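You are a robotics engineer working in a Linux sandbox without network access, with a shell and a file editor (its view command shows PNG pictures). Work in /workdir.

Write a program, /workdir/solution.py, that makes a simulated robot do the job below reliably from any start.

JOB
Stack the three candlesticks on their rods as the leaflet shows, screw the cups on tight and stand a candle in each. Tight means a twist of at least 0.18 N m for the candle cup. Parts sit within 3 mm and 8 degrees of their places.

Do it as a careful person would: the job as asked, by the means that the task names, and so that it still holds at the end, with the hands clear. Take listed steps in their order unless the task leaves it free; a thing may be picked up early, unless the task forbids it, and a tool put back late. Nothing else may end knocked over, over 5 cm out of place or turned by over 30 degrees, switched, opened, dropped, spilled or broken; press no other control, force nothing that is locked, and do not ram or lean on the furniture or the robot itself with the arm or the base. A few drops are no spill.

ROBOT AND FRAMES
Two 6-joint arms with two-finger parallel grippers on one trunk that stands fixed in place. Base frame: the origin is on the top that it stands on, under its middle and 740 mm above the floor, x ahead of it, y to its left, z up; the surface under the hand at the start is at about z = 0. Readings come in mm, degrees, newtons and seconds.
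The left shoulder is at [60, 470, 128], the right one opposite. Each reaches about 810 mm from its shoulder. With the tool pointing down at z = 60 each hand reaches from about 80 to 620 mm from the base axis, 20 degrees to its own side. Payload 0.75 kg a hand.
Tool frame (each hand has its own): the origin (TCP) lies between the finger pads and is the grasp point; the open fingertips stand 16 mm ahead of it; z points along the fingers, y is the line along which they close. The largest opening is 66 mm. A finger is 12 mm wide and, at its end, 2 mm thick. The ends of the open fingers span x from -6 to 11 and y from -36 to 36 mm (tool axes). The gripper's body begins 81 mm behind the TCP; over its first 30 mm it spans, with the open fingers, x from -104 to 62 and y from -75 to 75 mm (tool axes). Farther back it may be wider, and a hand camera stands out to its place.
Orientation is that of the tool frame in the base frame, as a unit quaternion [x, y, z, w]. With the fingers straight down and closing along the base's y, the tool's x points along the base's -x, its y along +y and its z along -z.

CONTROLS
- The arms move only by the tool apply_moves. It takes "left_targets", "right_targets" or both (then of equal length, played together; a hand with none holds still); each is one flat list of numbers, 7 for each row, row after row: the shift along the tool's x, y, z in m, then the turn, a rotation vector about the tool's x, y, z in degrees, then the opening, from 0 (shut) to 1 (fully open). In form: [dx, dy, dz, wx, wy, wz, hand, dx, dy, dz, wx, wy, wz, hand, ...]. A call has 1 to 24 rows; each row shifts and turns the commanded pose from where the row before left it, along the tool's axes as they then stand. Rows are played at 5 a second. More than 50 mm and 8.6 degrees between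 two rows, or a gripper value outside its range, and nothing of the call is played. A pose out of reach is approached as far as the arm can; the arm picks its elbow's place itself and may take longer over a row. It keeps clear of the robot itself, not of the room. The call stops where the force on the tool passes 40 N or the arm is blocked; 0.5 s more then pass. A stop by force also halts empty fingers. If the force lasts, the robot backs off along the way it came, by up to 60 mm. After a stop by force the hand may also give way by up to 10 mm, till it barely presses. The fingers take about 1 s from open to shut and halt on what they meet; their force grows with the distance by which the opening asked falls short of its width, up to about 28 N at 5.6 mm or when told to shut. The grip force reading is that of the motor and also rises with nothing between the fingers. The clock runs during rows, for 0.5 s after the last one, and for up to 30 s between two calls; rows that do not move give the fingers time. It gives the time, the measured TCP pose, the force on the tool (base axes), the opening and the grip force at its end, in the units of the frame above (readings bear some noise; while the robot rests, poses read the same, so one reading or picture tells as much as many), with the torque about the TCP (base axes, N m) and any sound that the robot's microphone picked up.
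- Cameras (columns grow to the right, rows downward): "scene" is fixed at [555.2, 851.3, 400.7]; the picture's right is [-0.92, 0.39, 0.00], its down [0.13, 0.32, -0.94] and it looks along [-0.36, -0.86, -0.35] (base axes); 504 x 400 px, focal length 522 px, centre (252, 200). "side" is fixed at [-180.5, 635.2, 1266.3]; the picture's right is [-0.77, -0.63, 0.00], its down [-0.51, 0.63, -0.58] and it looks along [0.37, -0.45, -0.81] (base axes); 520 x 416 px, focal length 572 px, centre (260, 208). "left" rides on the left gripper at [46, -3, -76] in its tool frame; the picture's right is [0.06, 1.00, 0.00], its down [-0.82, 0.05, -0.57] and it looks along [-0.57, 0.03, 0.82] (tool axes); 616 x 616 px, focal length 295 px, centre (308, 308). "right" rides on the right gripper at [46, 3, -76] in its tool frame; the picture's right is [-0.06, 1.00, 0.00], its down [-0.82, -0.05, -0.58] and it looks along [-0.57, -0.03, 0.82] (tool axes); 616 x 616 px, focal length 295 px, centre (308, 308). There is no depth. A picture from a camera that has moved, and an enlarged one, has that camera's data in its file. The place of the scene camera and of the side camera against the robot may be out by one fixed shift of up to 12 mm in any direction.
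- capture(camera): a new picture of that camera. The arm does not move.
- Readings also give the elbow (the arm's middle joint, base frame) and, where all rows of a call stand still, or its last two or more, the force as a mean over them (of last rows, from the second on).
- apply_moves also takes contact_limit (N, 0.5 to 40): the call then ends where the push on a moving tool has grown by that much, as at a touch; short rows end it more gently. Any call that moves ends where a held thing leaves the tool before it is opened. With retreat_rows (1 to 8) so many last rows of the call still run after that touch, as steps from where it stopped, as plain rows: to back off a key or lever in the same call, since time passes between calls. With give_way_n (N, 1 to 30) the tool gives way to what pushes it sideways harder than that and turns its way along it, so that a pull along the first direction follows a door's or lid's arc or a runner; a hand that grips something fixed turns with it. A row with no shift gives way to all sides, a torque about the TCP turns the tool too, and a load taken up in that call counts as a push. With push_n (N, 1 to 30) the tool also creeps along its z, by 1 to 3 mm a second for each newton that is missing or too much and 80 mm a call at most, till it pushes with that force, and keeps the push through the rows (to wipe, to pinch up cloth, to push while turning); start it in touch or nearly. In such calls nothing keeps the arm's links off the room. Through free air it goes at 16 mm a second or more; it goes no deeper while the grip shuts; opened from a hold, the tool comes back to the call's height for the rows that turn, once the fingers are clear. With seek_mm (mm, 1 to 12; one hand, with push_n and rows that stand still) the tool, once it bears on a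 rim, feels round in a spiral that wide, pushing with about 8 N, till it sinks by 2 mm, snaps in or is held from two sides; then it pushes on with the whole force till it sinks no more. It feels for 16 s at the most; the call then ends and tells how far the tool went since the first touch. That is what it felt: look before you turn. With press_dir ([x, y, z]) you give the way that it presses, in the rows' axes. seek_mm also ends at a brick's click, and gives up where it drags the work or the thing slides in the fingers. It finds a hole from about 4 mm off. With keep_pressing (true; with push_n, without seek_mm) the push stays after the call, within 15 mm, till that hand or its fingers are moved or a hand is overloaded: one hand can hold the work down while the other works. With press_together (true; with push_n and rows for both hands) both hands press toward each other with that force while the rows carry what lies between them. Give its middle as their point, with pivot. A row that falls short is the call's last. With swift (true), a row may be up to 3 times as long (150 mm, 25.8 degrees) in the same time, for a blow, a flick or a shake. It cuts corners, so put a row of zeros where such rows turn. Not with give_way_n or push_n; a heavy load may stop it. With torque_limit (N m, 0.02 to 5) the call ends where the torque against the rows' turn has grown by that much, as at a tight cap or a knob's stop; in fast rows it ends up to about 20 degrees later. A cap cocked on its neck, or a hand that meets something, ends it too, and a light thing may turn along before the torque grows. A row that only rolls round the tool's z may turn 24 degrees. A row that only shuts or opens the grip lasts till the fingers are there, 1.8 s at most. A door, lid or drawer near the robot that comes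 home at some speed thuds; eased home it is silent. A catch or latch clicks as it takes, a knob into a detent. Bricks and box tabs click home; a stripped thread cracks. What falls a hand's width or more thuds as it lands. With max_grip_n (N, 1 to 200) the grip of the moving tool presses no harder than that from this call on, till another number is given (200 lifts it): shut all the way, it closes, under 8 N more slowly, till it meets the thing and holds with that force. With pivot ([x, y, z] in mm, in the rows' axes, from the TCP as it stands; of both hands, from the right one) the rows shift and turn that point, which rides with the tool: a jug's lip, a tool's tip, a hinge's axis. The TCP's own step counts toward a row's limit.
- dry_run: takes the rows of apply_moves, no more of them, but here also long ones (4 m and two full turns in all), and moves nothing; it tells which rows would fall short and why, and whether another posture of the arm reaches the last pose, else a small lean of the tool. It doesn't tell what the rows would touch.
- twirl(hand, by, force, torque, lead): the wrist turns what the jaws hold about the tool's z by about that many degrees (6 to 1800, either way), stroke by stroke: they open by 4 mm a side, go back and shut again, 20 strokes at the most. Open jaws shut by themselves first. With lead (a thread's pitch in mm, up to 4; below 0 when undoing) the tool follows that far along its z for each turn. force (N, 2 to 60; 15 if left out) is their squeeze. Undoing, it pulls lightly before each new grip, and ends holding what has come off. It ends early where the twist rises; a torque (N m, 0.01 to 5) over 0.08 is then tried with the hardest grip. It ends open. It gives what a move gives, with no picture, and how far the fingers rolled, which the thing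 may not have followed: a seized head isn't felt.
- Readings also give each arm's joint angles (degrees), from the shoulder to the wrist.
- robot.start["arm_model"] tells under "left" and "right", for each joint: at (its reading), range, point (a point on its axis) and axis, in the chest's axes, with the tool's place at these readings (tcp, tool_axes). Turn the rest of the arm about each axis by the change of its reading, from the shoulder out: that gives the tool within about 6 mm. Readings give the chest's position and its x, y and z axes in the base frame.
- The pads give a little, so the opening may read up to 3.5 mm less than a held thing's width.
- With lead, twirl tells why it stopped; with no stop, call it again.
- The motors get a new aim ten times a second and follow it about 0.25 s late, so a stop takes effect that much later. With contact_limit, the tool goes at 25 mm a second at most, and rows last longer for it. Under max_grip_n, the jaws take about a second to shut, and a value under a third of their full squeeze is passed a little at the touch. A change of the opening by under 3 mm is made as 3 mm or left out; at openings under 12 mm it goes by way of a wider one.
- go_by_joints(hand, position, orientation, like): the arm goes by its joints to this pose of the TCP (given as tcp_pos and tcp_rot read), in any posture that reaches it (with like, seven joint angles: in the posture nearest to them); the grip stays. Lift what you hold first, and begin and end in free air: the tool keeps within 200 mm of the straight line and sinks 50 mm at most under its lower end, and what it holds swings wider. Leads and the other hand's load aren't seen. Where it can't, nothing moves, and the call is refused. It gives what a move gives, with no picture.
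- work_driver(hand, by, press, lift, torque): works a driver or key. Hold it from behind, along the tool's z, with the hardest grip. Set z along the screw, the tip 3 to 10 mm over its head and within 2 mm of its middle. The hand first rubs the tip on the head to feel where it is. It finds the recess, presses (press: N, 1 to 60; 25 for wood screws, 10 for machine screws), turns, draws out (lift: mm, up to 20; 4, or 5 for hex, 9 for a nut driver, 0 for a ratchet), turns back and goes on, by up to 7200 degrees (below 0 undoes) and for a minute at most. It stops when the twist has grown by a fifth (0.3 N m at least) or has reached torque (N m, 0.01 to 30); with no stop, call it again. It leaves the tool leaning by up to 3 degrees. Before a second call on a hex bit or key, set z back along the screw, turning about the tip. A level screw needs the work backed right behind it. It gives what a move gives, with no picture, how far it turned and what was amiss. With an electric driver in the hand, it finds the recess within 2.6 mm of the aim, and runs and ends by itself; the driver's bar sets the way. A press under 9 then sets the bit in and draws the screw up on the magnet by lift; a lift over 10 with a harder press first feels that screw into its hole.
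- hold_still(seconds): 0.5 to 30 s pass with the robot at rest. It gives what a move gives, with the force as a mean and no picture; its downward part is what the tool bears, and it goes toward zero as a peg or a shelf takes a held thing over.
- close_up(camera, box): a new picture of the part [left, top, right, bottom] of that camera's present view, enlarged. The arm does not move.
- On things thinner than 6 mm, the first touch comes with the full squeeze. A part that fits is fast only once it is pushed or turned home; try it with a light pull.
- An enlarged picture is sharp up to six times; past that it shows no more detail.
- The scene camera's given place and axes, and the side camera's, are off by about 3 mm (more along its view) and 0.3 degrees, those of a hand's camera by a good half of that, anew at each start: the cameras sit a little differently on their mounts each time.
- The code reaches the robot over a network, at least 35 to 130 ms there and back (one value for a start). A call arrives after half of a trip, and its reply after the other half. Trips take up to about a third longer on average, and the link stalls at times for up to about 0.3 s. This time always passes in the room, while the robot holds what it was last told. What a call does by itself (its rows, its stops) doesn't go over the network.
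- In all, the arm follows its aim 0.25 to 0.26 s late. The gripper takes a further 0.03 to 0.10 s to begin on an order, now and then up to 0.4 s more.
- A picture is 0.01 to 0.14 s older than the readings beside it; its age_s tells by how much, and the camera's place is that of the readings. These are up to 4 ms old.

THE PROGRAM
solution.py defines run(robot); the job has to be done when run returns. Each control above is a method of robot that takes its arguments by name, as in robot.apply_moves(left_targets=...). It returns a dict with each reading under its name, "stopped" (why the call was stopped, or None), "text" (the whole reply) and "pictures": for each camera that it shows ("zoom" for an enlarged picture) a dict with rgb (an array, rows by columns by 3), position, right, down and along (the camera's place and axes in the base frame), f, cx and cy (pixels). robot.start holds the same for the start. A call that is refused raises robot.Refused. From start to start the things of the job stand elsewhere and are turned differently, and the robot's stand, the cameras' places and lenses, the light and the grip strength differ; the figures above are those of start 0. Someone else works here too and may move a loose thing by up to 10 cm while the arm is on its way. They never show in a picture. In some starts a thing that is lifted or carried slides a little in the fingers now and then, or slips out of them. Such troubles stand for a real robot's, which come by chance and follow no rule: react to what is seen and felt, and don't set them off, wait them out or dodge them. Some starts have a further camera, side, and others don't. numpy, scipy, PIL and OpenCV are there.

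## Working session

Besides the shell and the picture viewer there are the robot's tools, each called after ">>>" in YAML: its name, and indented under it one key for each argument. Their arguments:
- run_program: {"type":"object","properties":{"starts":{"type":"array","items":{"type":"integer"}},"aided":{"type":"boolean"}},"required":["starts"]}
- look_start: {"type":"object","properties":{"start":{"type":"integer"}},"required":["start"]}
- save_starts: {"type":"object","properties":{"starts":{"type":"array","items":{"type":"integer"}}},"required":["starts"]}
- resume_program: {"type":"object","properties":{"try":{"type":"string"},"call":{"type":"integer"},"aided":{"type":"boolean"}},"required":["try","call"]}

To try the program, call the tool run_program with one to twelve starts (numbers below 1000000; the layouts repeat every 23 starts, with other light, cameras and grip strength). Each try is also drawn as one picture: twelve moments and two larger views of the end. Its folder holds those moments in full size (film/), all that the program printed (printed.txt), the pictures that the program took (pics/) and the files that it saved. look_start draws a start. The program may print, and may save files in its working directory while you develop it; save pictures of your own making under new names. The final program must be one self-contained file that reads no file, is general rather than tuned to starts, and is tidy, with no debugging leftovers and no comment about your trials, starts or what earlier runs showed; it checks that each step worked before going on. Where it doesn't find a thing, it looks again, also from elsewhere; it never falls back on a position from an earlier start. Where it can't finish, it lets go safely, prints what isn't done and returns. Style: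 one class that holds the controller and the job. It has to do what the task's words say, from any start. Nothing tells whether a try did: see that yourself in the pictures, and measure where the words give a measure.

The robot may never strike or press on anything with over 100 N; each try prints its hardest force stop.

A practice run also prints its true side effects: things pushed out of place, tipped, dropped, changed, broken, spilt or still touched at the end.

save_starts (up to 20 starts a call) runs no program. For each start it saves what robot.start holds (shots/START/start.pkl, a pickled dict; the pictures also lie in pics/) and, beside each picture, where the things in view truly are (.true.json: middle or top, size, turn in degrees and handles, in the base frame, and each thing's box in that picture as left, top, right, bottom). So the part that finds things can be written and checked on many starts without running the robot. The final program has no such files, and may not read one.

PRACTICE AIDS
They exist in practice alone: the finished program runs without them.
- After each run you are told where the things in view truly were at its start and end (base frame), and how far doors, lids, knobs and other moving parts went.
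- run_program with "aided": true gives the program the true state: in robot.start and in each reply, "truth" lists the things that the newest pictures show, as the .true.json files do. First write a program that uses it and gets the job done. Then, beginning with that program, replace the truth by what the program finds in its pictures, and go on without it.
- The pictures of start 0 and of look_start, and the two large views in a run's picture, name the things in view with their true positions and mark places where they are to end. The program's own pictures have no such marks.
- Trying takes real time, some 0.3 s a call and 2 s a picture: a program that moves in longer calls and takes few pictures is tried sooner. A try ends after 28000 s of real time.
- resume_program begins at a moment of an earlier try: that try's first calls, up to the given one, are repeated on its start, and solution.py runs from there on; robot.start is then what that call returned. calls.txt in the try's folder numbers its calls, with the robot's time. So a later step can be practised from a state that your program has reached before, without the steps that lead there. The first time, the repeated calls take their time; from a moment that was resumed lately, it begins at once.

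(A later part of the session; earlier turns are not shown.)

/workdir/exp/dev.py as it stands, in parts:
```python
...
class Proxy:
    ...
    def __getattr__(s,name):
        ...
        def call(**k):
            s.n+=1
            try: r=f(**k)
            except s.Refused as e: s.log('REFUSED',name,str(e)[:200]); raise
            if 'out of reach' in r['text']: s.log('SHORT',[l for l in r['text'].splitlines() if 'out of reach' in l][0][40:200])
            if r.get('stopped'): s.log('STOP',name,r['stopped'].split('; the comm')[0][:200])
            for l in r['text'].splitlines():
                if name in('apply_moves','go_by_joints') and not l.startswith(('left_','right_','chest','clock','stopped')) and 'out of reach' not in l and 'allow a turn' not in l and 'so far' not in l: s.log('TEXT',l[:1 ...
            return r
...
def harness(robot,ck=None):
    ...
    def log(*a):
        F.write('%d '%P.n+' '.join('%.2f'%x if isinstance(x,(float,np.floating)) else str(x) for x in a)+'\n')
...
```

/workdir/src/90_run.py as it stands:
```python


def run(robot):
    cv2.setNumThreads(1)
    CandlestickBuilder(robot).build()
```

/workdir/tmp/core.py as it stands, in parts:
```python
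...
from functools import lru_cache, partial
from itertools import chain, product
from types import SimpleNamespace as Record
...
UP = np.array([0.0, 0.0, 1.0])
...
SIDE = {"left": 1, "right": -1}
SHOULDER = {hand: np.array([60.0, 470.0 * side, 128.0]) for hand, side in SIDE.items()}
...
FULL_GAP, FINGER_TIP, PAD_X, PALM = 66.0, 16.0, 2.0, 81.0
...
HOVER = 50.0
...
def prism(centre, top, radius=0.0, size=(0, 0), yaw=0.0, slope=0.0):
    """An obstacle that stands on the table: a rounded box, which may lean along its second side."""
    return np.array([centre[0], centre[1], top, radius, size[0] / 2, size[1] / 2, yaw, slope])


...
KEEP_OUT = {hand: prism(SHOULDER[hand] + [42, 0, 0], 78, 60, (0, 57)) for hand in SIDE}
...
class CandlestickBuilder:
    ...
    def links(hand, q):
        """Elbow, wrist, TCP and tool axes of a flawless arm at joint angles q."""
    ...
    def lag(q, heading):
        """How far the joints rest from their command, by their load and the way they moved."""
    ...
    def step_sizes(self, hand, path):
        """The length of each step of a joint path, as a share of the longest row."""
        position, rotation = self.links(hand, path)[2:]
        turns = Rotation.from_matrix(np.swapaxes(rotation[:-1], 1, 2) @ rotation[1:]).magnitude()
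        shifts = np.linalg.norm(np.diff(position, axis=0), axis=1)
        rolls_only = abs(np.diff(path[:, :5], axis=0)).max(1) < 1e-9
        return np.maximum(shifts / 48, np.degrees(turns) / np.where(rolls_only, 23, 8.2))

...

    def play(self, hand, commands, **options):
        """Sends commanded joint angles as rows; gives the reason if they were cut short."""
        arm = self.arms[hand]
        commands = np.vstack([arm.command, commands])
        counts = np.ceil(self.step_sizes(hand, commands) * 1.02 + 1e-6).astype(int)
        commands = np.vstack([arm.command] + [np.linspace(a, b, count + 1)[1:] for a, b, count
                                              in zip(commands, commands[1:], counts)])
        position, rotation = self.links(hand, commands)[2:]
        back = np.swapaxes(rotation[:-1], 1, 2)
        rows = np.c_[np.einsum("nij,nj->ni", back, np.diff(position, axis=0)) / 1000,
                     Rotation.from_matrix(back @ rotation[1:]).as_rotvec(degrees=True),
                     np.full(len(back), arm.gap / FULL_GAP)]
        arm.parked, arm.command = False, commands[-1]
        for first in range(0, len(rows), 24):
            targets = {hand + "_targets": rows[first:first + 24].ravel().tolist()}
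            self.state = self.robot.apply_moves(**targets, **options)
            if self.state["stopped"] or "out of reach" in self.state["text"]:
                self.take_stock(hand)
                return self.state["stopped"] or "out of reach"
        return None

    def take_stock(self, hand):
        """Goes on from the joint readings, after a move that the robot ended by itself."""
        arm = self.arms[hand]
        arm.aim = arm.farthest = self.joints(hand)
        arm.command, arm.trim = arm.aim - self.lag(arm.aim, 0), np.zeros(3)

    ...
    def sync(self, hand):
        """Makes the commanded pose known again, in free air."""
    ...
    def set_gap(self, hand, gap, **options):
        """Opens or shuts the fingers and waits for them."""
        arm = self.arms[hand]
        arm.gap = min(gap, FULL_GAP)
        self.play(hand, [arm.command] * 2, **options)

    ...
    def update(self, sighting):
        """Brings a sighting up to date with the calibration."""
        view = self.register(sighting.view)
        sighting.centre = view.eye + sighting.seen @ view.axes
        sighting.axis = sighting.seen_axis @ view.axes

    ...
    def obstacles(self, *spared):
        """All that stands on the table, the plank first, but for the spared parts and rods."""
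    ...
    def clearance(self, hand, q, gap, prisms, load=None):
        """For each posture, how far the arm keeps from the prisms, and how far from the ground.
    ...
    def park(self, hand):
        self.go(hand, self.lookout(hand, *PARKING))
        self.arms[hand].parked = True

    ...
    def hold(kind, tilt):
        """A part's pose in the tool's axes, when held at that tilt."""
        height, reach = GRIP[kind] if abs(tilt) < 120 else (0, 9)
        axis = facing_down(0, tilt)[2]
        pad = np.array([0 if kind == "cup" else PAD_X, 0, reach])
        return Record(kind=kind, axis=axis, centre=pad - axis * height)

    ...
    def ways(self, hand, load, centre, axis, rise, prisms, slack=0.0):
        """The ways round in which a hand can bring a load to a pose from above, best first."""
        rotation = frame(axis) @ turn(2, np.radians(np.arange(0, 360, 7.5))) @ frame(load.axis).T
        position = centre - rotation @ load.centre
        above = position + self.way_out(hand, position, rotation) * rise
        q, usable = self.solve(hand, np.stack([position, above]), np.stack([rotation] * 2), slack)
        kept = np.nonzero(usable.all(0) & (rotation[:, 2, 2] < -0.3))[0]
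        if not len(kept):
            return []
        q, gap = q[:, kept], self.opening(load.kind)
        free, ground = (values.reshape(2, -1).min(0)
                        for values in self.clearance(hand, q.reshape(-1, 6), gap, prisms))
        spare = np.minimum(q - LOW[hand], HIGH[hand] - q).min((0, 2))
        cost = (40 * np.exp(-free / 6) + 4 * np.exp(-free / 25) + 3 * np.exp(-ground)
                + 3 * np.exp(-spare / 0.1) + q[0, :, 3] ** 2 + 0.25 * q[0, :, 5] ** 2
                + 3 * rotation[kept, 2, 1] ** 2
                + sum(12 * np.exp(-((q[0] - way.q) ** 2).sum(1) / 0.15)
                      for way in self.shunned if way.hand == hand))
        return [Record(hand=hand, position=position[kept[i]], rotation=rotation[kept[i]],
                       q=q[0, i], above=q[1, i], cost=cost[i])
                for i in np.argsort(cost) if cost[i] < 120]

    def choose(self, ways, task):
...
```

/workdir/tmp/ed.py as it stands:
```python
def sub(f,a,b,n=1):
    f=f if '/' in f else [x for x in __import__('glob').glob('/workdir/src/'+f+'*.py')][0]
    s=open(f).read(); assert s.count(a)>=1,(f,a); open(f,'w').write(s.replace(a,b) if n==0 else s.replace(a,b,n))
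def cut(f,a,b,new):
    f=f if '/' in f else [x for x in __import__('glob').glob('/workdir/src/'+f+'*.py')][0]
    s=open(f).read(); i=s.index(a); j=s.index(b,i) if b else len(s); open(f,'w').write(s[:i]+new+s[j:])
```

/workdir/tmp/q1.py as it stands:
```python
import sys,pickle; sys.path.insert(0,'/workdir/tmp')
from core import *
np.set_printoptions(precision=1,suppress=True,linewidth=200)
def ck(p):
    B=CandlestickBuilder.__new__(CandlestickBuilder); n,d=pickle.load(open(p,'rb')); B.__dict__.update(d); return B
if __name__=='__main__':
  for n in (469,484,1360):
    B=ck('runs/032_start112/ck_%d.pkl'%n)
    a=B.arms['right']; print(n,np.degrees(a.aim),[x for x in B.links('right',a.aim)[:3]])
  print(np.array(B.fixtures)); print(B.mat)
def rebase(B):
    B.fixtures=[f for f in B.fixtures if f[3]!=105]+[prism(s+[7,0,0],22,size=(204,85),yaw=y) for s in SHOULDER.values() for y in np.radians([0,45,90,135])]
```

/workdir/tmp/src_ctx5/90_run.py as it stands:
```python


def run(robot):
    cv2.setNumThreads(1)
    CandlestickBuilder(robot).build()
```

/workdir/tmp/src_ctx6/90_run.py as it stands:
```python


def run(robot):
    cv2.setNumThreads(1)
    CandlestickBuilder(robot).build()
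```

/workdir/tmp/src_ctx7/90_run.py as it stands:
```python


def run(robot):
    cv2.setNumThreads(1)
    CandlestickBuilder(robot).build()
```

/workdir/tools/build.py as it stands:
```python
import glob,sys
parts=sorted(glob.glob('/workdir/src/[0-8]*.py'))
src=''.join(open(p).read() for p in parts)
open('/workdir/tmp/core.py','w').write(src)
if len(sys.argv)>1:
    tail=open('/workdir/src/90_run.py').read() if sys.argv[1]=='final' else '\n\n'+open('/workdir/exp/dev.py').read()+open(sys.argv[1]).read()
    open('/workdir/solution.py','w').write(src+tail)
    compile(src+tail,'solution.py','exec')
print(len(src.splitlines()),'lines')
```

```bash
cd /workdir && cut -c1-170 runs/040_start135/log.txt | head -40; cut -c1-170 runs/040_start112/log.txt | head -36;  cut -c1-170 runs/040_start89/log.txt | head -20; cut -c1-170 runs/040_start107/log.txt | head
```

```text
0 start 037_start135
4 search ['candle'] [ 121. -359.   11.]
10   adopt candle [ 120.6 -361.5   10.4] [-1.   0.3  0. ]  0.51
94 MOVE candle t=189 real=142 cpu=47
97   inspect candle OK sc 0.47 col 0.71 at [ 121.3 -361.3   10.5] d [0.7 0.2 0.2] tilt 89.3
99 SHORT ar as the arm can: row 1 (row 1: the arm would meet the robot's body; short by 5.0 mm and 0.0 degrees)
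103 SHORT ar as the arm can: row 3 (row 3: the arm would meet the robot's body; short by 5.0 mm and 0.0 degrees)
108 SHORT ar as the arm can: row 2 (row 2: the arm would meet the robot's body; short by 8.0 mm and 0.0 degrees)
111 SETBACK close_in the right hand met something
111 MOVE candle t=216 real=154 cpu=47
114   inspect candle OK sc 0.41 col 0.75 at [ 120.4 -361.4    9. ] d [-0.9 -0.1 -1.6] tilt 89.7
115 SHORT ar as the arm can: row 4 (row 4: the arm would meet the robot's body; short by 3.0 mm and 0.0 degrees)
120 SHORT ar as the arm can: row 1 (row 1: the arm would meet the robot's body; short by 4.0 mm and 0.0 degrees)
125 SHORT ar as the arm can: row 2 (row 2: the arm would meet the robot's body; short by 6.0 mm and 0.0 degrees)
128 SETBACK close_in the right hand met something
128 MOVE candle t=241 real=166 cpu=48
130   inspect candle OK sc 0.40 col 0.74 at [ 120.7 -361.5    9.3] d [ 0.3 -0.1  0.3] tilt 90.5
131 SHORT ar as the arm can: row 4 (row 4: the arm would meet the robot's body; short by 3.0 mm and 0.0 degrees)
136 SHORT ar as the arm can: row 1 (row 1: the arm would meet the robot's body; short by 5.0 mm and 0.0 degrees)
141 SHORT ar as the arm can: row 2 (row 2: the arm would meet the robot's body; short by 5.0 mm and 0.0 degrees)
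144 SETBACK close_in the right hand met something
144 MOVE candle t=259 real=174 cpu=48
147   inspect candle OK sc 0.48 col 0.72 at [ 120.5 -361.    10. ] d [-0.2  0.5  0.6] tilt 90.6
148 SHORT ar as the arm can: row 3 (row 3: the arm would meet the robot's body; short by 3.0 mm and 0.0 degrees)
153 SHORT ar as the arm can: row 1 (row 1: the arm would meet the robot's body; short by 6.0 mm and 0.0 degrees)
158 SHORT ar as the arm can: row 2 (row 2: the arm would meet the robot's body; short by 6.0 mm and 0.0 degrees)
161 SETBACK close_in the right hand met something
161 MOVE candle t=284 real=186 cpu=48
164   inspect candle OK sc 0.39 col 0.69 at [ 119.6 -360.6    6.9] d [-0.9  0.4 -3. ] tilt 85.6
166 SHORT ar as the arm can: row 1 (row 1: the arm would meet the robot's body; short by 7.0 mm and 0.0 degrees)
171 SHORT ar as the arm can: row 1 (row 1: the arm would meet the robot's body; short by 3.0 mm and 0.0 degrees)
176 SHORT ar as the arm can: row 2 (row 2: the arm would meet the robot's body; short by 4.0 mm and 0.0 degrees)
179 SETBACK close_in the right hand met something
179 MOVE candle t=310 real=198 cpu=49
182   inspect candle OK sc 0.56 col 0.76 at [ 121.1 -361.4    9.6] d [ 1.5 -0.8 -2.4] tilt 88.8
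183 SHORT ar as the arm can: row 3 (row 3: the arm would meet the robot's body; short by 8.0 mm and 1.0 degrees)
187 SHORT ar as the arm can: row 3 (row 3: the arm would meet the robot's body; short by 7.0 mm and 0.0 degrees)
191 SHORT ar as the arm can: row 2 (row 2: the arm would meet the robot's body; short by 4.0 mm and 0.0 degrees)
194 SETBACK close_in the right hand met something
197 END t=342
0 start 032_start112
4 search ['candle'] [ 121. -359.   11.]
10   adopt candle [ 120.5 -361.5    9.6] [-1.   0.3  0. ]  0.53
10 MOVE candle t=20 real=14 cpu=4
13   inspect candle OK sc 0.44 col 0.71 at [ 120.2 -361.2    9.6] d [-0.2  0.3  0. ] tilt 90.4
15 SHORT ar as the arm can: row 1 (row 1: the arm would meet the robot's body; short by 4.0 mm and 0.0 degrees)
20 SHORT ar as the arm can: row 1 (row 1: the arm would meet the robot's body; short by 3.0 mm and 0.0 degrees)
25 SHORT ar as the arm can: row 2 (row 2: the arm would meet the robot's body; short by 4.0 mm and 0.0 degrees)
28 SETBACK close_in the right hand met something
28 MOVE candle t=50 real=26 cpu=4
31   inspect candle OK sc 0.44 col 0.72 at [ 121.4 -361.5   10.1] d [ 1.1 -0.2  0.5] tilt 89.3
32 SHORT ar as the arm can: row 3 (row 3: the arm would meet the robot's body; short by 4.0 mm and 0.0 degrees)
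37 SHORT ar as the arm can: row 1 (row 1: the arm would meet the robot's body; short by 6.0 mm and 0.0 degrees)
42 SHORT ar as the arm can: row 2 (row 2: the arm would meet the robot's body; short by 7.0 mm and 0.0 degrees)
45 SETBACK close_in the right hand met something
45 MOVE candle t=75 real=37 cpu=5
48   inspect candle OK sc 0.43 col 0.62 at [ 120.  -361.4    9.2] d [-1.4  0.1 -0.9] tilt 91.7
49 SHORT ar as the arm can: row 4 (row 4: the arm would meet the robot's body; short by 3.0 mm and 0.0 degrees)
54 SHORT ar as the arm can: row 1 (row 1: the arm would meet the robot's body; short by 5.0 mm and 0.0 degrees)
59 SHORT ar as the arm can: row 2 (row 2: the arm would meet the robot's body; short by 6.0 mm and 0.0 degrees)
62 SETBACK close_in the right hand met something
62 MOVE candle t=100 real=49 cpu=5
65   inspect candle OK sc 0.42 col 0.74 at [ 121.5 -361.3   10.4] d [1.5 0.  1.2] tilt 89.3
66 SHORT ar as the arm can: row 3 (row 3: the arm would meet the robot's body; short by 3.0 mm and 0.0 degrees)
71 SHORT ar as the arm can: row 1 (row 1: the arm would meet the robot's body; short by 6.0 mm and 0.0 degrees)
76 SHORT ar as the arm can: row 2 (row 2: the arm would meet the robot's body; short by 6.0 mm and 0.0 degrees)
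79 SETBACK close_in the right hand met something
79 MOVE candle t=126 real=60 cpu=5
82   inspect candle OK sc 0.38 col 0.64 at [ 120.3 -360.5   10.2] d [-1.1  0.9 -0.1] tilt 89.4
83 SHORT ar as the arm can: row 4 (row 4: the arm would meet the robot's body; short by 4.0 mm and 0.0 degrees)
87 SHORT ar as the arm can: row 2 (row 2: the arm would meet the robot's body; short by 6.0 mm and 0.0 degrees)
92 SHORT ar as the arm can: row 2 (row 2: the arm would meet the robot's body; short by 7.0 mm and 0.0 degrees)
95 SETBACK close_in the right hand met something
95 MOVE candle t=151 real=71 cpu=6
98   inspect candle OK sc 0.43 col 0.71 at [ 121.3 -361.3   10.1] d [ 1.  -0.9 -0.1] tilt 89.3
99 SHORT ar as the arm can: row 3 (row 3: the arm would meet the robot's body; short by 3.0 mm and 0.0 degrees)
0 start 028_start89
4 search ['candle'] [ 121. -359.   11.]
5 STOP apply_moves stopped in row 10 (right hand): the arm was blocked (upper arm on something outside)
5 TEXT the right upper arm leant on something, up to 68 N
6 TEXT the right upper arm leant on something, up to 22 N
7 TEXT the right upper arm leant on something, up to 9 N
9 STOP apply_moves stopped in row 3 (right hand): the arm was blocked (upper arm on something outside)
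9 TEXT the right upper arm leant on something, up to 45 N
10 TEXT the right upper arm leant on something, up to 35 N
11 TEXT the right upper arm leant on something, up to 4 N
13 STOP apply_moves stopped in row 3 (right hand): the arm was blocked (upper arm on something outside)
13 TEXT the right upper arm leant on something, up to 45 N
14 TEXT the right upper arm leant on something, up to 20 N
15 TEXT the right upper arm leant on something, up to 6 N
16 SETBACK go the right arm is blocked
16 Traceback (most recent call last):
  File "solution.py", line 2084, in run
    p=min(B.parts,key=lambda p:np.linalg.norm(p.centre-[121,-359,11])); B.forget(p); B.search(['candle'],np.array([121.,-359,11]))
                                                                                     ~~~~~~~~^^^^^^^^^^^^^^^^^^^^^^^^^^^^^^^^^^^^^
  File "solution.py", line 2006, in g
0 start 032_start107
4 MOVE small bead t=8 real=3 cpu=0
6   inspect small bead OK sc 0.59 col 0.80 at [186.4 449.9   9.1] d [-3.1  0.7 -1.3] tilt 0.2
14   inspect small bead OK sc 0.60 col 0.77 at [217.8 484.6   9. ] d [-4.  -0.6 -0.1] tilt 0.4
14 MOVE small bead t=24 real=12 cpu=1
14 pick left small bead [217.8 484.6   9. ] [0. 0. 1.] tilt 20
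17   inspect small bead OK sc 0.60 col 0.80 at [217.9 485.    9.5] d [0.1 0.4 0.5] tilt 0.4
23   inspect small bead OK sc 0.50 col 0.69 at [235.8 470.8  51.2] d [-0.3  0.1  0.2] tilt 0.1
23   load [1.4 0.1 8.4] t 20.2 y 0.2
23   gap 25.50
```

```bash
cd /workdir && for f in $(ls runs/*/probe.pkl); do echo $f; cat $(dirname $f)/log.txt | cut -c1-400; done; grep -rn "dry_run" runs/03[0-9]*/calls.txt | head -3; ls runs
```

```text
runs/030_start69/probe.pkl
runs/031_start69/probe.pkl
runs/036_start130/probe.pkl
('gap', 42, 'flip', 0, 'tilts 0,15,30,40,50,60,75') 138 124 116 114 111 116 118
('gap', 42, 'flip', 1, 'tilts 0,15,30,40,50,60,75') 175 175 175 175 175 175 175
('gap', 0, 'flip', 0, 'tilts 0,15,30,40,50,60,75') 138 124 116 113 111 113 114
('gap', 0, 'flip', 1, 'tilts 0,15,30,40,50,60,75') 175 175 175 175 175 175 175
('gap', 66, 'flip', 0, 'tilts 0,15,30,40,50,60,75') 136 121 114 112 109 115 116
('gap', 66, 'flip', 1, 'tilts 0,15,30,40,50,60,75') 175 175 175 175 175 175 175
('tilt', 30, 'z 6,16,26,36,50,70,90') 113 116 120 123 127 127 127
('tilt', 30, 'head -45..45') 143 133 124 116 119 128 138
('tilt', 30, 'az -60..60') 119 118 118 117 115 119 118 119 118
('tilt', 30, 'roll -45..45') 128 124 119 116 124 131 138
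('tilt', 45, 'z 6,16,26,36,50,70,90') 104 111 118 126 128 128 126
('tilt', 45, 'head -45..45') 139 129 120 111 115 123 129
('tilt', 45, 'az -60..60') 116 119 113 113 111 114 114 119 114
('tilt', 45, 'roll -45..45') 124 121 116 111 121 128 135
left hand would fall short: row 10 (row 10: the arm would meet the robot's body; short by 3.0 mm and 0.0 degrees; no clear posture reaches the last pose from here; it does with the tool turned by [0.0, 15.0, 0.0] degrees about the base axes)
runs/030_start69/calls.txt:6:6 8.8 s dry_run
runs/030_start69/calls.txt:7:7 8.9 s dry_run
runs/030_start69/calls.txt:8:8 8.9 s dry_run
002_start1
004_start1
005_start0
006_start0
007_start23
007_start24
007_start25
007_start26
007_start27
007_start28
008_start29
008_start31
008_start36
008_start37
008_start38
008_start43
009_start23
009_start46
010_start23
010_start28
010_start31
010_start43
011_start0
011_start5
012_start0
013_start0
014_start0
015_start0
016_start0
017_start0
018_start0
019_start0
020_start0
021_start0
022_start0
023_start0
024_start0
025_start0
026_start0
027_start0
028_start69
028_start73
028_start74
028_start82
028_start84
028_start89
029_start69
030_start69
031_start69
032_start100
032_start103
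032_start104
032_start105
032_start106
032_start107
032_start110
032_start112
032_start93
032_start96
032_start97
032_start98
033_start107
034_start117
034_start118
034_start119
034_start122
034_start124
034_start125
034_start127
034_start129
034_start130
034_start131
035_start129
036_start130
037_start120
037_start126
037_start132
037_start134
037_start135
037_start136
037_start137
037_start150
037_start152
037_start153
038_start120
039_start120
039_start135
039_start152
039_start153
040_start107
040_start112
040_start135
040_start89cat: runs/030_start69/log.txt: No such file or directory
cat: runs/031_start69/log.txt: No such file or directory
```

```bash
cd /workdir && export OMP_NUM_THREADS=1 && python3 - <<'E'
import sys; sys.path.insert(0,'tmp')
from ed import *
cut('25','    def play(','    def take_stock','''    def rows(self, hand, commands):
        """The rows that take the tool from the first of these joint angles through the others."""
        position, rotation = self.links(hand, commands)[2:]
        back = np.swapaxes(rotation[:-1], 1, 2)
        return np.c_[np.einsum("nij,nj->ni", back, np.diff(position, axis=0)) / 1000,
                     Rotation.from_matrix(back @ rotation[1:]).as_rotvec(degrees=True),
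                     np.full(len(back), self.arms[hand].gap / FULL_GAP)]

    def play(self, hand, commands, **options):
        """Sends commanded joint angles as rows; gives the reason if they were cut short."""
        arm = self.arms[hand]
        commands = np.vstack([arm.command, commands])
        counts = np.ceil(self.step_sizes(hand, commands) * 1.02 + 1e-6).astype(int)
        commands = np.vstack([arm.command] + [np.linspace(a, b, count + 1)[1:] for a, b, count
                                              in zip(commands, commands[1:], counts)])
        rows = self.rows(hand, commands)
        arm.parked, arm.command = False, commands[-1]
        for first in range(0, len(rows), 24):
            targets = {hand + "_targets": rows[first:first + 24].ravel().tolist()}
            self.state = self.robot.apply_moves(**targets, **options)
            if self.state["stopped"] or "out of reach" in self.state["text"]:
                self.take_stock(hand)
                return self.state["stopped"] or "out of reach"
        return None

''')
sub('50','''        return [Record(hand=hand, position=position[kept[i]], rotation=rotation[kept[i]],
                       q=q[0, i], above=q[1, i], cost=cost[i])
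                for i in np.argsort(cost) if cost[i] < 120]
''','''        ways = [Record(hand=hand, position=position[kept[i]], rotation=rotation[kept[i]],
                       q=q[0, i], above=q[1, i], cost=cost[i])
                for i in np.argsort(cost) if cost[i] < 120]
        return list(dropwhile(self.barred, ways))

    def barred(self, way):
        """Whether the robot, which keeps a hand off its own base, would cut a way short."""
        hand = way.hand
        if np.linalg.norm((way.position - SHOULDER[hand])[:2]) > 165 or way.position[2] > 100:
            return False
        descent = [q - self.lag(q, 0) for q in np.linspace(way.above, way.q, 5)]
        path = np.vstack([np.linspace(self.arms[hand].command, descent[0], 8), descent[1:]])
        reply = self.robot.dry_run(**{hand + "_targets": self.rows(hand, path).ravel().tolist()})
        return "fall short" in reply["text"]
''')
sub('10','from itertools import chain, product','from itertools import chain, dropwhile, product')
sub('exp/dev.py',"            if 'out of reach' in r['text']: s.log(","            if name=='dry_run': return r\n            if 'out of reach' in r['text']: s.log(")
sub('tmp/q1.py',"B.__dict__.update(d); return B","B.__dict__.update(d); B.barred=lambda w:False; return B")
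E
cat > exp/e16.py <<'E'
def run(robot):
    B=harness(robot,'/workdir/runs/040_start112/ck_10.pkl'); B.robot.n=0
    for h in SIDE: B.arms[h].gap=66; B.arms[h].parked=False; B.sync(h)
    for h in SIDE: B.park(h)
    p=min(B.parts,key=lambda p:np.linalg.norm(p.centre-[121,-359,11])); B.log(p); p.centre[2]=10.5
    barred=B.barred; B.barred=lambda w:False; h='right'; prisms=B.obstacles(p); KEEP_OUT[h]=prism((0,0),0,1)
    for back in (14,20,26,32):
      for lift in (0,3):
        for t in (75,90,105,115,135,-90,-105,-115,-135):
            load=B.hold('candle',t); c=p.centre-p.axis*(back+(19 if abs(t)<120 else 0))+UP*lift; out=[]
            for w in B.ways(h,load,c,p.axis,HOVER,prisms)[:8]:
                f,g=B.clearance(h,np.array([w.q,w.above]),36,prisms)
                if not barred(w): out.append('%.0f(roll %.0f f%.1f g%.1f)'%(w.cost,np.degrees(np.arcsin(w.rotation[2,1])),f.min(),g.min()))
                else: out.append('x%.0f'%w.cost)
            if out: B.log(back,lift,t,*out)
E
python3 tools/build.py exp/e16.py
```

```text
1986 lines
```

>>> run_program:
  starts: [112]

```text
start 112: the program ran to its end; ended at 40 s after 275 calls; force stops 0; side effects: none; picture: runs/041_start112/film.png
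truly, at the start (base frame, mm): candlestick plank middle [315.0, -15.0, 97.0], turned -90.0 degrees; bell foot middle [209.0, -138.0, 21.0], turned 39.0 degrees; large bead middle [458.0, -350.0, 25.0], turned -21.0 degrees; turned disc middle [205.0, -301.0, 15.0], turned -157.0 degrees; drip plate middle [298.0, -326.0, 14.0], turned -64.0 degrees; dinner candle middle [121.0, -359.0, 11.0], turned -107.0 degrees; bell foot middle [297.0, 442.0, 19.0], turned -158.0 degrees; turned spool middle [492.0, -56.0, 26.0], turned -13.0 degrees; large bead middle [333.0, 170.0, 25.0], turned 173.0 degrees; turned disc middle [514.0, 297.0, 15.0], turned -110.0 degrees; small bead middle [203.0, 382.0, 20.0], turned 16.0 degrees; drip plate middle [460.0, 210.0, 14.0], turned -177.0 degrees; dinner candle middle [291.0, -221.0, 52.0], turned 108.0 degrees; bell foot middle [177.0, 198.0, 21.0], turned 99.0 degrees; large bead middle [126.0, 11.0, 18.0], turned 108.0 degrees; turned disc middle [223.0, 303.0, 15.0], turned -96.0 degrees
truly, at the end (base frame, mm): candlestick plank middle [315.0, -15.0, 97.0], turned -90.0 degrees; bell foot middle [209.0, -138.0, 21.0], turned 39.0 degrees; large bead middle [458.0, -350.0, 25.0], turned -21.0 degrees; turned disc middle [205.0, -301.0, 15.0], turned -157.0 degrees; drip plate middle [298.0, -326.0, 14.0], turned -64.0 degrees; dinner candle middle [121.0, -359.0, 11.0], turned -107.0 degrees; bell foot middle [297.0, 442.0, 19.0], turned -158.0 degrees; turned spool middle [492.0, -56.0, 26.0], turned -13.0 degrees; large bead middle [333.0, 170.0, 25.0], turned 173.0 degrees; turned disc middle [514.0, 297.0, 15.0], turned -110.0 degrees; small bead middle [203.0, 382.0, 20.0], turned 16.0 degrees; drip plate middle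 [460.0, 210.0, 14.0], turned -177.0 degrees; dinner candle middle [291.0, -221.0, 52.0], turned 108.0 degrees; bell foot middle [177.0, 198.0, 21.0], turned 99.0 degrees; large bead middle [126.0, 11.0, 18.0], turned 108.0 degrees; turned disc middle [223.0, 303.0, 15.0], turned -96.0 degrees
```

```bash
cd /workdir && cut -c1-220 runs/041_start112/log.txt
```

```text
4 namespace(kind='candle', misses=0, centre=array([ 120.5, -361.5,    9.6]), axis=array([-1. ,  0.3,  0. ]))
7 14 0 90 x65 x65 x70
12 14 0 105 x66 x68 x69 x108 x112
16 14 0 115 x67 x67 x75 x99
19 14 0 -90 x67 x67 x73
24 14 0 -105 x67 x68 x69 x102 x109
28 14 0 -115 x67 x68 x73 x97
33 14 3 90 x59 x61 x64 x64 x73
39 14 3 105 x60 x63 x66 x66 x69 x85
45 14 3 115 x60 x61 x65 x66 x67 x85
50 14 3 -90 x60 x62 x65 x66 x77
56 14 3 -105 x60 x64 x67 x67 x67 x68
62 14 3 -115 x60 x62 x66 x67 x68 x99
66 20 0 90 x43 x50 x58 x118
71 20 0 105 x44 x47 x65 x89 x92
75 20 0 115 x45 x54 x62 x76
78 20 0 -90 x44 x52 x56
83 20 0 -105 x44 x47 x65 x82 x88
88 20 0 -115 x44 x53 x53 x74 x90
93 20 3 90 x40 x40 x42 x42 x59
99 20 3 105 x41 x42 x43 x44 x53 x68
105 20 3 115 x41 x43 x44 x48 x61 x87
110 20 3 -90 x41 x42 x43 x44 x63
117 20 3 -105 x40 x42 x44 x44 x50 x68 x103
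124 20 3 -115 x41 x43 x44 x54 x59 x87 x99
126 26 0 75 x49 x51
130 26 0 90 x30 x36 x45 x106
136 26 0 105 x31 x34 x46 x59 x80 x106
140 26 0 115 x32 x38 x51 x64
144 26 0 -90 x30 x39 x43 x74
150 26 0 -105 x30 x33 x45 x57 x70 x98
156 26 0 -115 x30 x37 x48 x53 x59 x88
160 26 3 75 x30 x34 x35 x77
165 26 3 90 x27 x28 x29 x32 x49
172 26 3 105 x28 x28 x29 x35 x43 x55 x70
178 26 3 115 x29 x30 x33 x46 x54 x97
184 26 3 -90 x28 x29 x30 x31 x54 x74
191 26 3 -105 x28 x28 x29 x35 x39 x54 x67
198 26 3 -115 x27 x28 x29 x44 x54 x57 x65
201 32 0 75 x35 x43 x79
206 32 0 90 x22 x28 x32 x74 x107
211 32 0 105 x22 x25 x31 x39 x99
215 32 0 115 x26 x32 x34 x74
220 32 0 -90 x21 x30 x30 x44 x114
226 32 0 -105 x21 x24 x30 x38 x57 x88
232 32 0 -115 x25 x27 x32 x40 x64 x66
237 32 3 75 x21 x27 x27 x70 x79
243 32 3 90 x19 x20 x24 x25 x73 x96
249 32 3 105 x19 x20 x22 x26 x38 x105
254 32 3 115 x20 x22 x33 x33 x77
260 32 3 -90 x19 x20 x24 x26 x44 x96
267 32 3 -105 x19 x20 x21 x26 x37 x44 x94
275 32 3 -115 x19 x21 x28 x30 x37 x43 x72 x97
```

```bash
cd /workdir && export OMP_NUM_THREADS=1 && cat > exp/e16.py <<'E'
def run(robot):
    B=harness(robot,'/workdir/runs/040_start112/ck_10.pkl'); B.robot.n=0
    for h in SIDE: B.arms[h].gap=66; B.arms[h].parked=False; B.sync(h)
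    for h in SIDE: B.park(h)
    p=min(B.parts,key=lambda p:np.linalg.norm(p.centre-[121,-359,11])); B.log(p); p.centre[2]=10.5
    B.barred=lambda w:False; h='right'; prisms=B.obstacles(p); KEEP_OUT[h]=prism((0,0),0,1)
    def txt(way):
        descent = [q - B.lag(q, 0) for q in np.linspace(way.above, way.q, 5)]
        path = np.vstack([np.linspace(B.arms[h].command, descent[0], 8), descent[1:]])
        return robot.dry_run(**{h + "_targets": B.rows(h, path).ravel().tolist()})['text']
    for back,lift in ((26,0),(32,3),(45,3),(60,10)):
        for t in (90,115,-115):
            load=B.hold('candle',t); c=p.centre-p.axis*(back+19)+UP*lift; out=[]
            for w in B.ways(h,load,c,p.axis,HOVER,prisms)[:4]:
                B.log(back,lift,t,'%.0f'%w.cost,w.position,B.links(h,w.q-B.lag(w.q,0))[2],w.rotation[:,2],txt(w)[:330])
E
python3 tools/build.py exp/e16.py
```

```text
1986 lines
```

>>> run_program:
  starts: [112]

```text
start 112: the program ran to its end; ended at 13 s after 49 calls; force stops 0; side effects: none; picture: runs/042_start112/film.png
truly, at the start (base frame, mm): candlestick plank middle [315.0, -15.0, 97.0], turned -90.0 degrees; bell foot middle [209.0, -138.0, 21.0], turned 39.0 degrees; large bead middle [458.0, -350.0, 25.0], turned -21.0 degrees; turned disc middle [205.0, -301.0, 15.0], turned -157.0 degrees; drip plate middle [298.0, -326.0, 14.0], turned -64.0 degrees; dinner candle middle [121.0, -359.0, 11.0], turned -107.0 degrees; bell foot middle [297.0, 442.0, 19.0], turned -158.0 degrees; turned spool middle [492.0, -56.0, 26.0], turned -13.0 degrees; large bead middle [333.0, 170.0, 25.0], turned 173.0 degrees; turned disc middle [514.0, 297.0, 15.0], turned -110.0 degrees; small bead middle [203.0, 382.0,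 20.0], turned 16.0 degrees; drip plate middle [460.0, 210.0, 14.0], turned -177.0 degrees; dinner candle middle [291.0, -221.0, 52.0], turned 108.0 degrees; bell foot middle [177.0, 198.0, 21.0], turned 99.0 degrees; large bead middle [126.0, 11.0, 18.0], turned 108.0 degrees; turned disc middle [223.0, 303.0, 15.0], turned -96.0 degrees
truly, at the end (base frame, mm): candlestick plank middle [315.0, -15.0, 97.0], turned -90.0 degrees; bell foot middle [209.0, -138.0, 21.0], turned 39.0 degrees; large bead middle [458.0, -350.0, 25.0], turned -21.0 degrees; turned disc middle [205.0, -301.0, 15.0], turned -157.0 degrees; drip plate middle [298.0, -326.0, 14.0], turned -64.0 degrees; dinner candle middle [121.0, -359.0, 11.0], turned -107.0 degrees; bell foot middle [297.0, 442.0, 19.0], turned -158.0 degrees; turned spool middle [492.0, -56.0, 26.0], turned -13.0 degrees; large bead middle [333.0, 170.0, 25.0], turned 173.0 degrees; turned disc middle [514.0, 297.0, 15.0], turned -110.0 degrees; small bead middle [203.0, 382.0, 20.0], turned 16.0 degrees; drip plate middle [460.0, 210.0, 14.0], turned -177.0 degrees; dinner candle middle [291.0, -221.0, 52.0], turned 108.0 degrees; bell foot middle [177.0, 198.0, 21.0], turned 99.0 degrees; large bead middle [126.0, 11.0, 18.0], turned 108.0 degrees; turned disc middle [223.0, 303.0, 15.0], turned -96.0 degrees
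```

```bash
cd /workdir && sed "s/the arm would meet the robot's body/BODY/g; s/right hand would fall short//; s/no clear posture reaches the last pose from here//; s/about the base axes//" runs/042_start112/log.txt | cut -c1-260
```

```text
4 namespace(kind='candle', misses=0, centre=array([ 120.5, -361.5,    9.6]), axis=array([-1. ,  0.3,  0. ]))
4 26 0 90 30 [ 144.2 -366.2   21.1] [ 150.8 -359.    23.5] [-0.1 -0.2 -1. ] : row 8, 9, 10, 11 (row 8: BODY; short by 8.0 mm and 0.0 degrees; )
4 26 0 90 36 [ 144.6 -364.9   20.7] [ 151.1 -357.7   22.4] [-0.1 -0.4 -0.9] : row 9, 10, 11 (row 9: BODY; short by 6.0 mm and 0.0 degrees; )
4 26 0 90 45 [ 143.7 -367.6   21.4] [ 150.5 -360.5   24.5] [-0.  -0.1 -1. ] : row 7, 8, 9, 10, 11 (row 7: BODY; short by 9.0 mm and 6.0 degrees; )
4 26 0 90 106 [ 145.  -363.7   20. ] [ 151.4 -356.6   21.2] [-0.2 -0.5 -0.9] : row 11 (row 11: BODY; short by 14.0 mm and 0.0 degrees; )
4 26 0 115 32 [ 148.5 -368.6   21.1] [ 155.5 -367.8   21.3] [-0.5 -0.  -0.9] : row 8, 9, 10, 11 (row 8: BODY; short by 14.0 mm and 1.0 degrees; )
4 26 0 115 38 [ 148.  -369.9   21.3] [ 154.8 -370.    21.4] [-0.4  0.1 -0.9] : row 7, 8, 9, 10, 11 (row 7: BODY; short by 14.0 mm and 8.0 degrees; )
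4 26 0 115 51 [ 147.6 -371.3   21.3] [ 154.  -372.4   21.2] [-0.4  0.2 -0.9] : row 7, 8, 9, 10, 11 (row 7: BODY; short by 24.0 mm and 13.0 degrees; )
4 26 0 115 64 [ 148.9 -367.3   20.8] [ 156.  -365.9   20.8] [-0.5 -0.1 -0.9] : row 9, 10, 11 (row 9: BODY; short by 9.0 mm and 0.0 degrees; )
4 26 0 -115 30 [ 151.8 -370.    19.5] [ 158.9 -369.3   19.7] [-0.5 -0.  -0.9] : row 8, 9, 10, 11 (row 8: BODY; short by 11.0 mm and 0.0 degrees; )
4 26 0 -115 37 [ 151.5 -371.1   19.6] [ 158.3 -371.3   19.8] [-0.4  0.1 -0.9] : row 7, 8, 9, 10, 11 (row 7: BODY; short by 11.0 mm and 1.0 degrees; )
4 26 0 -115 48 [ 151.1 -372.3   19.6] [ 157.4 -373.4   19.6] [-0.4  0.2 -0.9] : row 7, 8, 9, 10, 11 (row 7: BODY; short by 14.0 mm and 2.0 degrees; )
4 26 0 -115 53 [ 152.2 -368.9   19.2] [ 159.3 -367.6   19.3] [-0.5 -0.1 -0.9] : row 9, 10, 11 (row 9: BODY; short by 9.0 mm and 0.0 degrees; )
4 32 3 90 19 [ 150.3 -366.8   23.7] [ 156.9 -359.8   25.6] [-0.1 -0.4 -0.9] : row 10, 11 (row 10: BODY; short by 13.0 mm and 0.0 degrees; )
4 32 3 90 20 [ 149.9 -368.1   24.1] [ 156.6 -361.1   26.7] [-0.1 -0.2 -1. ] : row 9, 10, 11 (row 9: BODY; short by 15.0 mm and 0.0 degrees; )
4 32 3 90 24 [ 150.7 -365.5   23. ] [ 157.2 -358.6   24.3] [-0.2 -0.5 -0.9] : row 11 (row 11: BODY; short by 12.0 mm and 0.0 degrees; ; it does with the tool turned by [-29.0, 8.0, -1.0] degrees )
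4 32 3 90 25 [ 149.4 -369.4   24.4] [ 156.4 -362.7   27.6] [-0.  -0.1 -1. ] : row 8, 9, 10, 11 (row 8: BODY; short by 14.0 mm and 1.0 degrees; )
4 32 3 115 20 [ 154.2 -370.4   24.1] [ 161.2 -369.9   24.4] [-0.5 -0.  -0.9] : row 9, 10, 11 (row 9: BODY; short by 15.0 mm and 0.0 degrees; )
4 32 3 115 22 [ 153.8 -371.8   24.3] [ 160.5 -372.    24.5] [-0.4  0.1 -0.9] : row 8, 9, 10, 11 (row 8: BODY; short by 15.0 mm and 1.0 degrees; )
4 32 3 115 33 [ 153.3 -373.1   24.3] [ 159.6 -374.4   24.3] [-0.4  0.2 -0.9] : row 7, 8, 9, 10, 11 (row 7: BODY; short by 11.0 mm and 7.0 degrees; )
4 32 3 115 33 [ 154.6 -369.1   23.8] [ 161.7 -367.9   24. ] [-0.5 -0.1 -0.9] : row 10, 11 (row 10: BODY; short by 14.0 mm and 0.0 degrees; )
4 32 3 -115 19 [ 157.5 -371.8   22.5] [ 164.6 -371.4   22.8] [-0.5 -0.  -0.9] : row 9, 10, 11 (row 9: BODY; short by 13.0 mm and 0.0 degrees; )
4 32 3 -115 21 [ 157.2 -373.    22.6] [ 163.9 -373.3   22.9] [-0.4  0.1 -0.9] : row 8, 9, 10, 11 (row 8: BODY; short by 13.0 mm and 0.0 degrees; )
4 32 3 -115 28 [ 157.9 -370.7   22.2] [ 165.  -369.6   22.4] [-0.5 -0.1 -0.9] : row 10, 11 (row 10: BODY; short by 12.0 mm and 0.0 degrees; )
4 32 3 -115 30 [ 156.8 -374.1   22.6] [ 163.1 -375.4   22.7] [-0.4  0.2 -0.9] : row 7, 8, 9, 10, 11 (row 7: BODY; short by 5.0 mm and 1.0 degrees; )
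4 45 3 90 25 [ 161.4 -374.8   24.5] [ 168.8 -369.3   28.4] [ 0.  0. -1.] : row 8, 9, 10, 11 (row 8: BODY; short by 11.0 mm and 0.0 degrees; )
4 45 3 90 48 [ 161.8 -373.4   24.4] [ 169.1 -367.2   27.8] [-0.  -0.1 -1. ] : row 9, 10, 11 (row 9: BODY; short by 15.0 mm and 0.0 degrees; )
4 45 3 90 86 [ 160.9 -376.1   24.4] [ 168.6 -372.    28.7] [ 0.   0.1 -1. ] : row 7, 8, 9, 10, 11 (row 7: BODY; short by 7.0 mm and 5.0 degrees; )
4 45 3 115 23 [ 165.7 -377.1   24.3] [ 171.9 -378.6   24.5] [-0.4  0.2 -0.9] : row 9, 10, 11 (row 9: BODY; short by 12.0 mm and 0.0 degrees; )
4 45 3 115 68 [ 166.1 -375.8   24.3] [ 172.8 -376.3   24.7] [-0.4  0.1 -0.9] : row 9, 10, 11 (row 9: BODY; short by 6.0 mm and 0.0 degrees; ; it does with the tool turned by [-27.0, 8.0, 11.0] degrees )
4 45 3 -115 17 [ 168.8 -379.2   22.4] [ 174.2 -381.8   22.2] [-0.3  0.3 -0.9] : row 9, 10, 11 (row 9: BODY; short by 8.0 mm and 0.0 degrees; )
4 45 3 -115 21 [ 168.5 -380.3   22.1] [ 172.7 -383.8   21.3] [-0.3  0.4 -0.9] : row 9, 10, 11 (row 9: BODY; short by 7.0 mm and 0.0 degrees; )
4 45 3 -115 26 [ 169.2 -378.1   22.6] [ 175.4 -379.7   22.8] [-0.4  0.2 -0.9] : row 9, 10, 11 (row 9: BODY; short by 4.0 mm and 0.0 degrees; )
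4 45 3 -115 63 [ 169.5 -377.    22.6] [ 176.3 -377.6   23.1] [-0.4  0.1 -0.9] : row 10, 11 (row 10: BODY; short by 10.0 mm and 0.0 degrees; )
4 60 10 90 7 [ 175.6 -379.4   31.5] [ 183.3 -374.9   35.6] [ 0.  0. -1.] : row 9, 10, 11 (row 9: BODY; short by 5.0 mm and 0.0 degrees; ; it does with the tool turned by [-15.0, 26.0, -1.0] degrees )
4 60 10 90 7 [ 176.5 -376.7   31.1] [ 183.9 -370.8   34.2] [-0.1 -0.2 -1. ] : row 11 (row 11: BODY; short by 13.0 mm and 0.0 degrees; ; it does with the tool turned by [-14.0, 4.0, -1.0] degrees )
4 60 10 90 7 [ 176.1 -378.    31.4] [ 183.6 -372.6   35.1] [-0.  -0.1 -1. ] : row 10, 11 (row 10: BODY; short by 9.0 mm and 0.0 degrees; ; it does with the tool turned by [-29.0, 8.0, -1.0] degrees )
4 60 10 90 10 [ 176.9 -375.4   30.7] [ 184.2 -369.2   33.2] [-0.1 -0.4 -0.9] : row 11 (row 11: BODY; short by 4.0 mm and 0.0 degrees; ; it does with the tool turned by [-13.0, -7.0, 3.0] degrees )
4 60 10 115 28 [ 181.3 -377.7   30.8] [ 188.3 -377.1   31.6] [-0.5 -0.1 -0.9] every row is in reach
4 60 10 115 30 [ 180.8 -379.    31.1] [ 187.7 -379.1   31.9] [-0.5 -0.  -0.9] every row is in reach
4 60 10 115 37 [ 180.4 -380.4   31.3] [ 187.  -381.3   32. ] [-0.4  0.1 -0.9] : row 11 (row 11: BODY; short by 6.0 mm and 0.0 degrees; ; it does with the tool turned by [-13.0, 4.0, 6.0] degrees )
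4 60 10 115 38 [ 180.  -381.7   31.3] [ 186.  -383.5   31.7] [-0.4  0.2 -0.9] : row 11 (row 11: BODY; short by 10.0 mm and 0.0 degrees; ; it does with the tool turned by [-14.0, 3.0, 6.0] degrees )
4 60 10 -115 29 [ 184.5 -379.3   29.2] [ 191.6 -378.8   30. ] [-0.5 -0.1 -0.9] every row is in reach
4 60 10 -115 32 [ 182.7 -384.9   29.1] [ 186.8 -388.6   28.5] [-0.3  0.4 -0.9] : row 11 (row 11: BODY; short by 11.0 mm and 0.0 degrees; ; it does with the tool turned by [-7.0, 11.0, 7.0] degrees )
4 60 10 -115 34 [ 184.2 -380.4   29.5] [ 191.1 -380.6   30.3] [-0.5 -0.  -0.9] every row is in reach
4 60 10 -115 34 [ 183.1 -383.8   29.4] [ 188.2 -386.6   29.5] [-0.3  0.3 -0.9] : row 11 (row 11: BODY; short by 11.0 mm and 0.0 degrees; ; it does with the tool turned by [-14.0, 2.0, 6.0] degrees )
```

```bash
cd /workdir && export OMP_NUM_THREADS=1 && cat > exp/e16.py <<'E'
def run(robot):
    B=harness(robot,'/workdir/runs/040_start112/ck_10.pkl'); B.robot.n=0
    for h in SIDE: B.arms[h].gap=66; B.arms[h].parked=False; B.sync(h)
    for h in SIDE: B.park(h)
    p=min(B.parts,key=lambda p:np.linalg.norm(p.centre-[121,-359,11])); B.log(p); p.centre[2]=10.5
    B.barred=lambda w:False; h='right'; prisms=B.obstacles(p); KEEP_OUT[h]=prism((0,0),0,1)
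    def txt(way):
        descent = [q - B.lag(q, 0) for q in np.linspace(way.above, way.q, 5)]
        path = np.vstack([np.linspace(B.arms[h].command, descent[0], 8), descent[1:]])
        t=robot.dry_run(**{h + "_targets": B.rows(h, path).ravel().tolist()})['text']
        return 'ok' if 'fall' not in t else t.split('row ')[1].split(' (')[0].replace(' ','')
    for real,gap in ((66,36),(36,36),(28,28)):
      B.set_gap(h,real); B.set_gap(h,real); B.arms[h].gap=gap; B.log('real',real,'rows',gap)
      for back,lift in ((20,3),(26,3),(32,3)):
        for t in (90,105,115):
            load=B.hold('candle',t); c=p.centre-p.axis*(back+19)+UP*lift
            B.log(back,lift,t,*['%.0f/r%.0f:%s'%(w.cost,np.degrees(np.arcsin(w.rotation[2,1])),txt(w)) for w in B.ways(h,load,c,p.axis,HOVER,prisms)[:6]])
E
python3 tools/build.py exp/e16.py
```

```text
1986 lines
```

>>> run_program:
  starts: [112]

```text
start 112: the program ran to its end; ended at 33 s after 163 calls; force stops 0; side effects: none; picture: runs/043_start112/film.png
truly, at the start (base frame, mm): candlestick plank middle [315.0, -15.0, 97.0], turned -90.0 degrees; bell foot middle [209.0, -138.0, 21.0], turned 39.0 degrees; large bead middle [458.0, -350.0, 25.0], turned -21.0 degrees; turned disc middle [205.0, -301.0, 15.0], turned -157.0 degrees; drip plate middle [298.0, -326.0, 14.0], turned -64.0 degrees; dinner candle middle [121.0, -359.0, 11.0], turned -107.0 degrees; bell foot middle [297.0, 442.0, 19.0], turned -158.0 degrees; turned spool middle [492.0, -56.0, 26.0], turned -13.0 degrees; large bead middle [333.0, 170.0, 25.0], turned 173.0 degrees; turned disc middle [514.0, 297.0, 15.0], turned -110.0 degrees; small bead middle [203.0, 382.0, 20.0], turned 16.0 degrees; drip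 plate middle [460.0, 210.0, 14.0], turned -177.0 degrees; dinner candle middle [291.0, -221.0, 52.0], turned 108.0 degrees; bell foot middle [177.0, 198.0, 21.0], turned 99.0 degrees; large bead middle [126.0, 11.0, 18.0], turned 108.0 degrees; turned disc middle [223.0, 303.0, 15.0], turned -96.0 degrees
truly, at the end (base frame, mm): candlestick plank middle [315.0, -15.0, 97.0], turned -90.0 degrees; bell foot middle [209.0, -138.0, 21.0], turned 39.0 degrees; large bead middle [458.0, -350.0, 25.0], turned -21.0 degrees; turned disc middle [205.0, -301.0, 15.0], turned -157.0 degrees; drip plate middle [298.0, -326.0, 14.0], turned -64.0 degrees; dinner candle middle [121.0, -359.0, 11.0], turned -107.0 degrees; bell foot middle [297.0, 442.0, 19.0], turned -158.0 degrees; turned spool middle [492.0, -56.0, 26.0], turned -13.0 degrees; large bead middle [333.0, 170.0, 25.0], turned 173.0 degrees; turned disc middle [514.0, 297.0, 15.0], turned -110.0 degrees; small bead middle [203.0, 382.0, 20.0], turned 16.0 degrees; drip plate middle [460.0, 210.0, 14.0], turned -177.0 degrees; dinner candle middle [291.0, -221.0, 52.0], turned 108.0 degrees; bell foot middle [177.0, 198.0, 21.0], turned 99.0 degrees; large bead middle [126.0, 11.0, 18.0], turned 108.0 degrees; turned disc middle [223.0, 303.0, 15.0], turned -96.0 degrees
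```

```bash
cd /workdir && cut -c1-260 runs/043_start112/log.txt
```

```text
4 namespace(kind='candle', misses=0, centre=array([ 120.5, -361.5,    9.6]), axis=array([-1. ,  0.3,  0. ]))
6 real 66 rows 36
6 20 3 90 40/r22:9,10,11 40/r30:10,11 42/r15:8,9,10,11 42/r7:7,8,9,10,11 59/r37:11
6 20 3 105 41/r24:10,11 42/r17:8,9,10,11 43/r9:7,8,9,10,11 44/r2:7,8,9,10,11 53/r32:10,11 68/r-6:7,8,9,10,11
6 20 3 115 41/r18:8,9,10,11 43/r10:7,8,9,10,11 44/r3:7,8,9,10,11 48/r25:9,10,11 61/r-5:7,8,9,10,11 87/r33:10,11
6 26 3 90 27/r22:9,10,11 28/r15:8,9,10,11 29/r30:11 32/r7:7,8,9,10,11 49/r37:11
6 26 3 105 28/r17:9,10,11 28/r24:10,11 29/r9:8,9,10,11 35/r2:7,8,9,10,11 43/r32:10,11 55/r-6:7,8,9,10,11
6 26 3 115 29/r10:8,9,10,11 30/r3:7,8,9,10,11 33/r18:9,10,11 46/r-5:7,8,9,10,11 54/r25:10,11 97/r33:10,11
6 32 3 90 19/r22:10,11 20/r15:9,10,11 24/r30:11 25/r7:8,9,10,11 73/r-0:7,8,9,10,11 96/r37:11
6 32 3 105 19/r17:9,10,11 20/r9:8,9,10,11 22/r24:10,11 26/r2:7,8,9,10,11 38/r-6:7,8,9,10,11 105/r32:11
6 32 3 115 20/r10:9,10,11 22/r3:8,9,10,11 33/r-5:7,8,9,10,11 33/r18:10,11 77/r25:10,11
8 real 36 rows 36
8 20 3 90 40/r22:11 40/r30:ok 42/r15:10,11 42/r7:8,9,10,11 59/r37:ok
8 20 3 105 41/r24:ok 42/r17:10,11 43/r9:9,10,11 44/r2:8,9,10,11 53/r32:ok 68/r-6:7,8,9,10,11
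8 20 3 115 41/r18:10,11 43/r10:9,10,11 44/r3:8,9,10,11 48/r25:ok 61/r-5:7,8,9,10,11 87/r33:ok
8 26 3 90 27/r22:11 28/r15:10,11 29/r30:ok 32/r7:9,10,11 49/r37:ok
8 26 3 105 28/r17:10,11 28/r24:ok 29/r9:9,10,11 35/r2:8,9,10,11 43/r32:ok 55/r-6:7,8,9,10,11
8 26 3 115 29/r10:10,11 30/r3:8,9,10,11 33/r18:11 46/r-5:7,8,9,10,11 54/r25:ok 97/r33:ok
8 32 3 90 19/r22:ok 20/r15:10,11 24/r30:ok 25/r7:9,10,11 73/r-0:8,9,10,11 96/r37:ok
8 32 3 105 19/r17:11 20/r9:10,11 22/r24:ok 26/r2:9,10,11 38/r-6:8,9,10,11 105/r32:ok
8 32 3 115 20/r10:10,11 22/r3:9,10,11 33/r-5:8,9,10,11 33/r18:ok 77/r25:ok
10 real 28 rows 28
10 20 3 90 40/r22:ok 40/r30:ok 42/r15:10,11 42/r7:9,10,11 59/r37:ok
10 20 3 105 41/r24:ok 42/r17:11 43/r9:9,10,11 44/r2:8,9,10,11 53/r32:ok 68/r-6:7,8,9,10,11
10 20 3 115 41/r18:11 43/r10:10,11 44/r3:8,9,10,11 48/r25:ok 61/r-5:7,8,9,10,11 87/r33:ok
10 26 3 90 27/r22:ok 28/r15:10,11 29/r30:ok 32/r7:9,10,11 49/r37:ok
10 26 3 105 28/r17:11 28/r24:ok 29/r9:10,11 35/r2:8,9,10,11 43/r32:ok 55/r-6:7,8,9,10,11
10 26 3 115 29/r10:10,11 30/r3:9,10,11 33/r18:ok 46/r-5:8,9,10,11 54/r25:ok 97/r33:ok
10 32 3 90 19/r22:ok 20/r15:11 24/r30:ok 25/r7:9,10,11 73/r-0:8,9,10,11 96/r37:ok
10 32 3 105 19/r17:ok 20/r9:10,11 22/r24:ok 26/r2:9,10,11 38/r-6:8,9,10,11 105/r32:ok
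10 32 3 115 20/r10:11 22/r3:10,11 33/r-5:8,9,10,11 33/r18:ok 77/r25:ok
```

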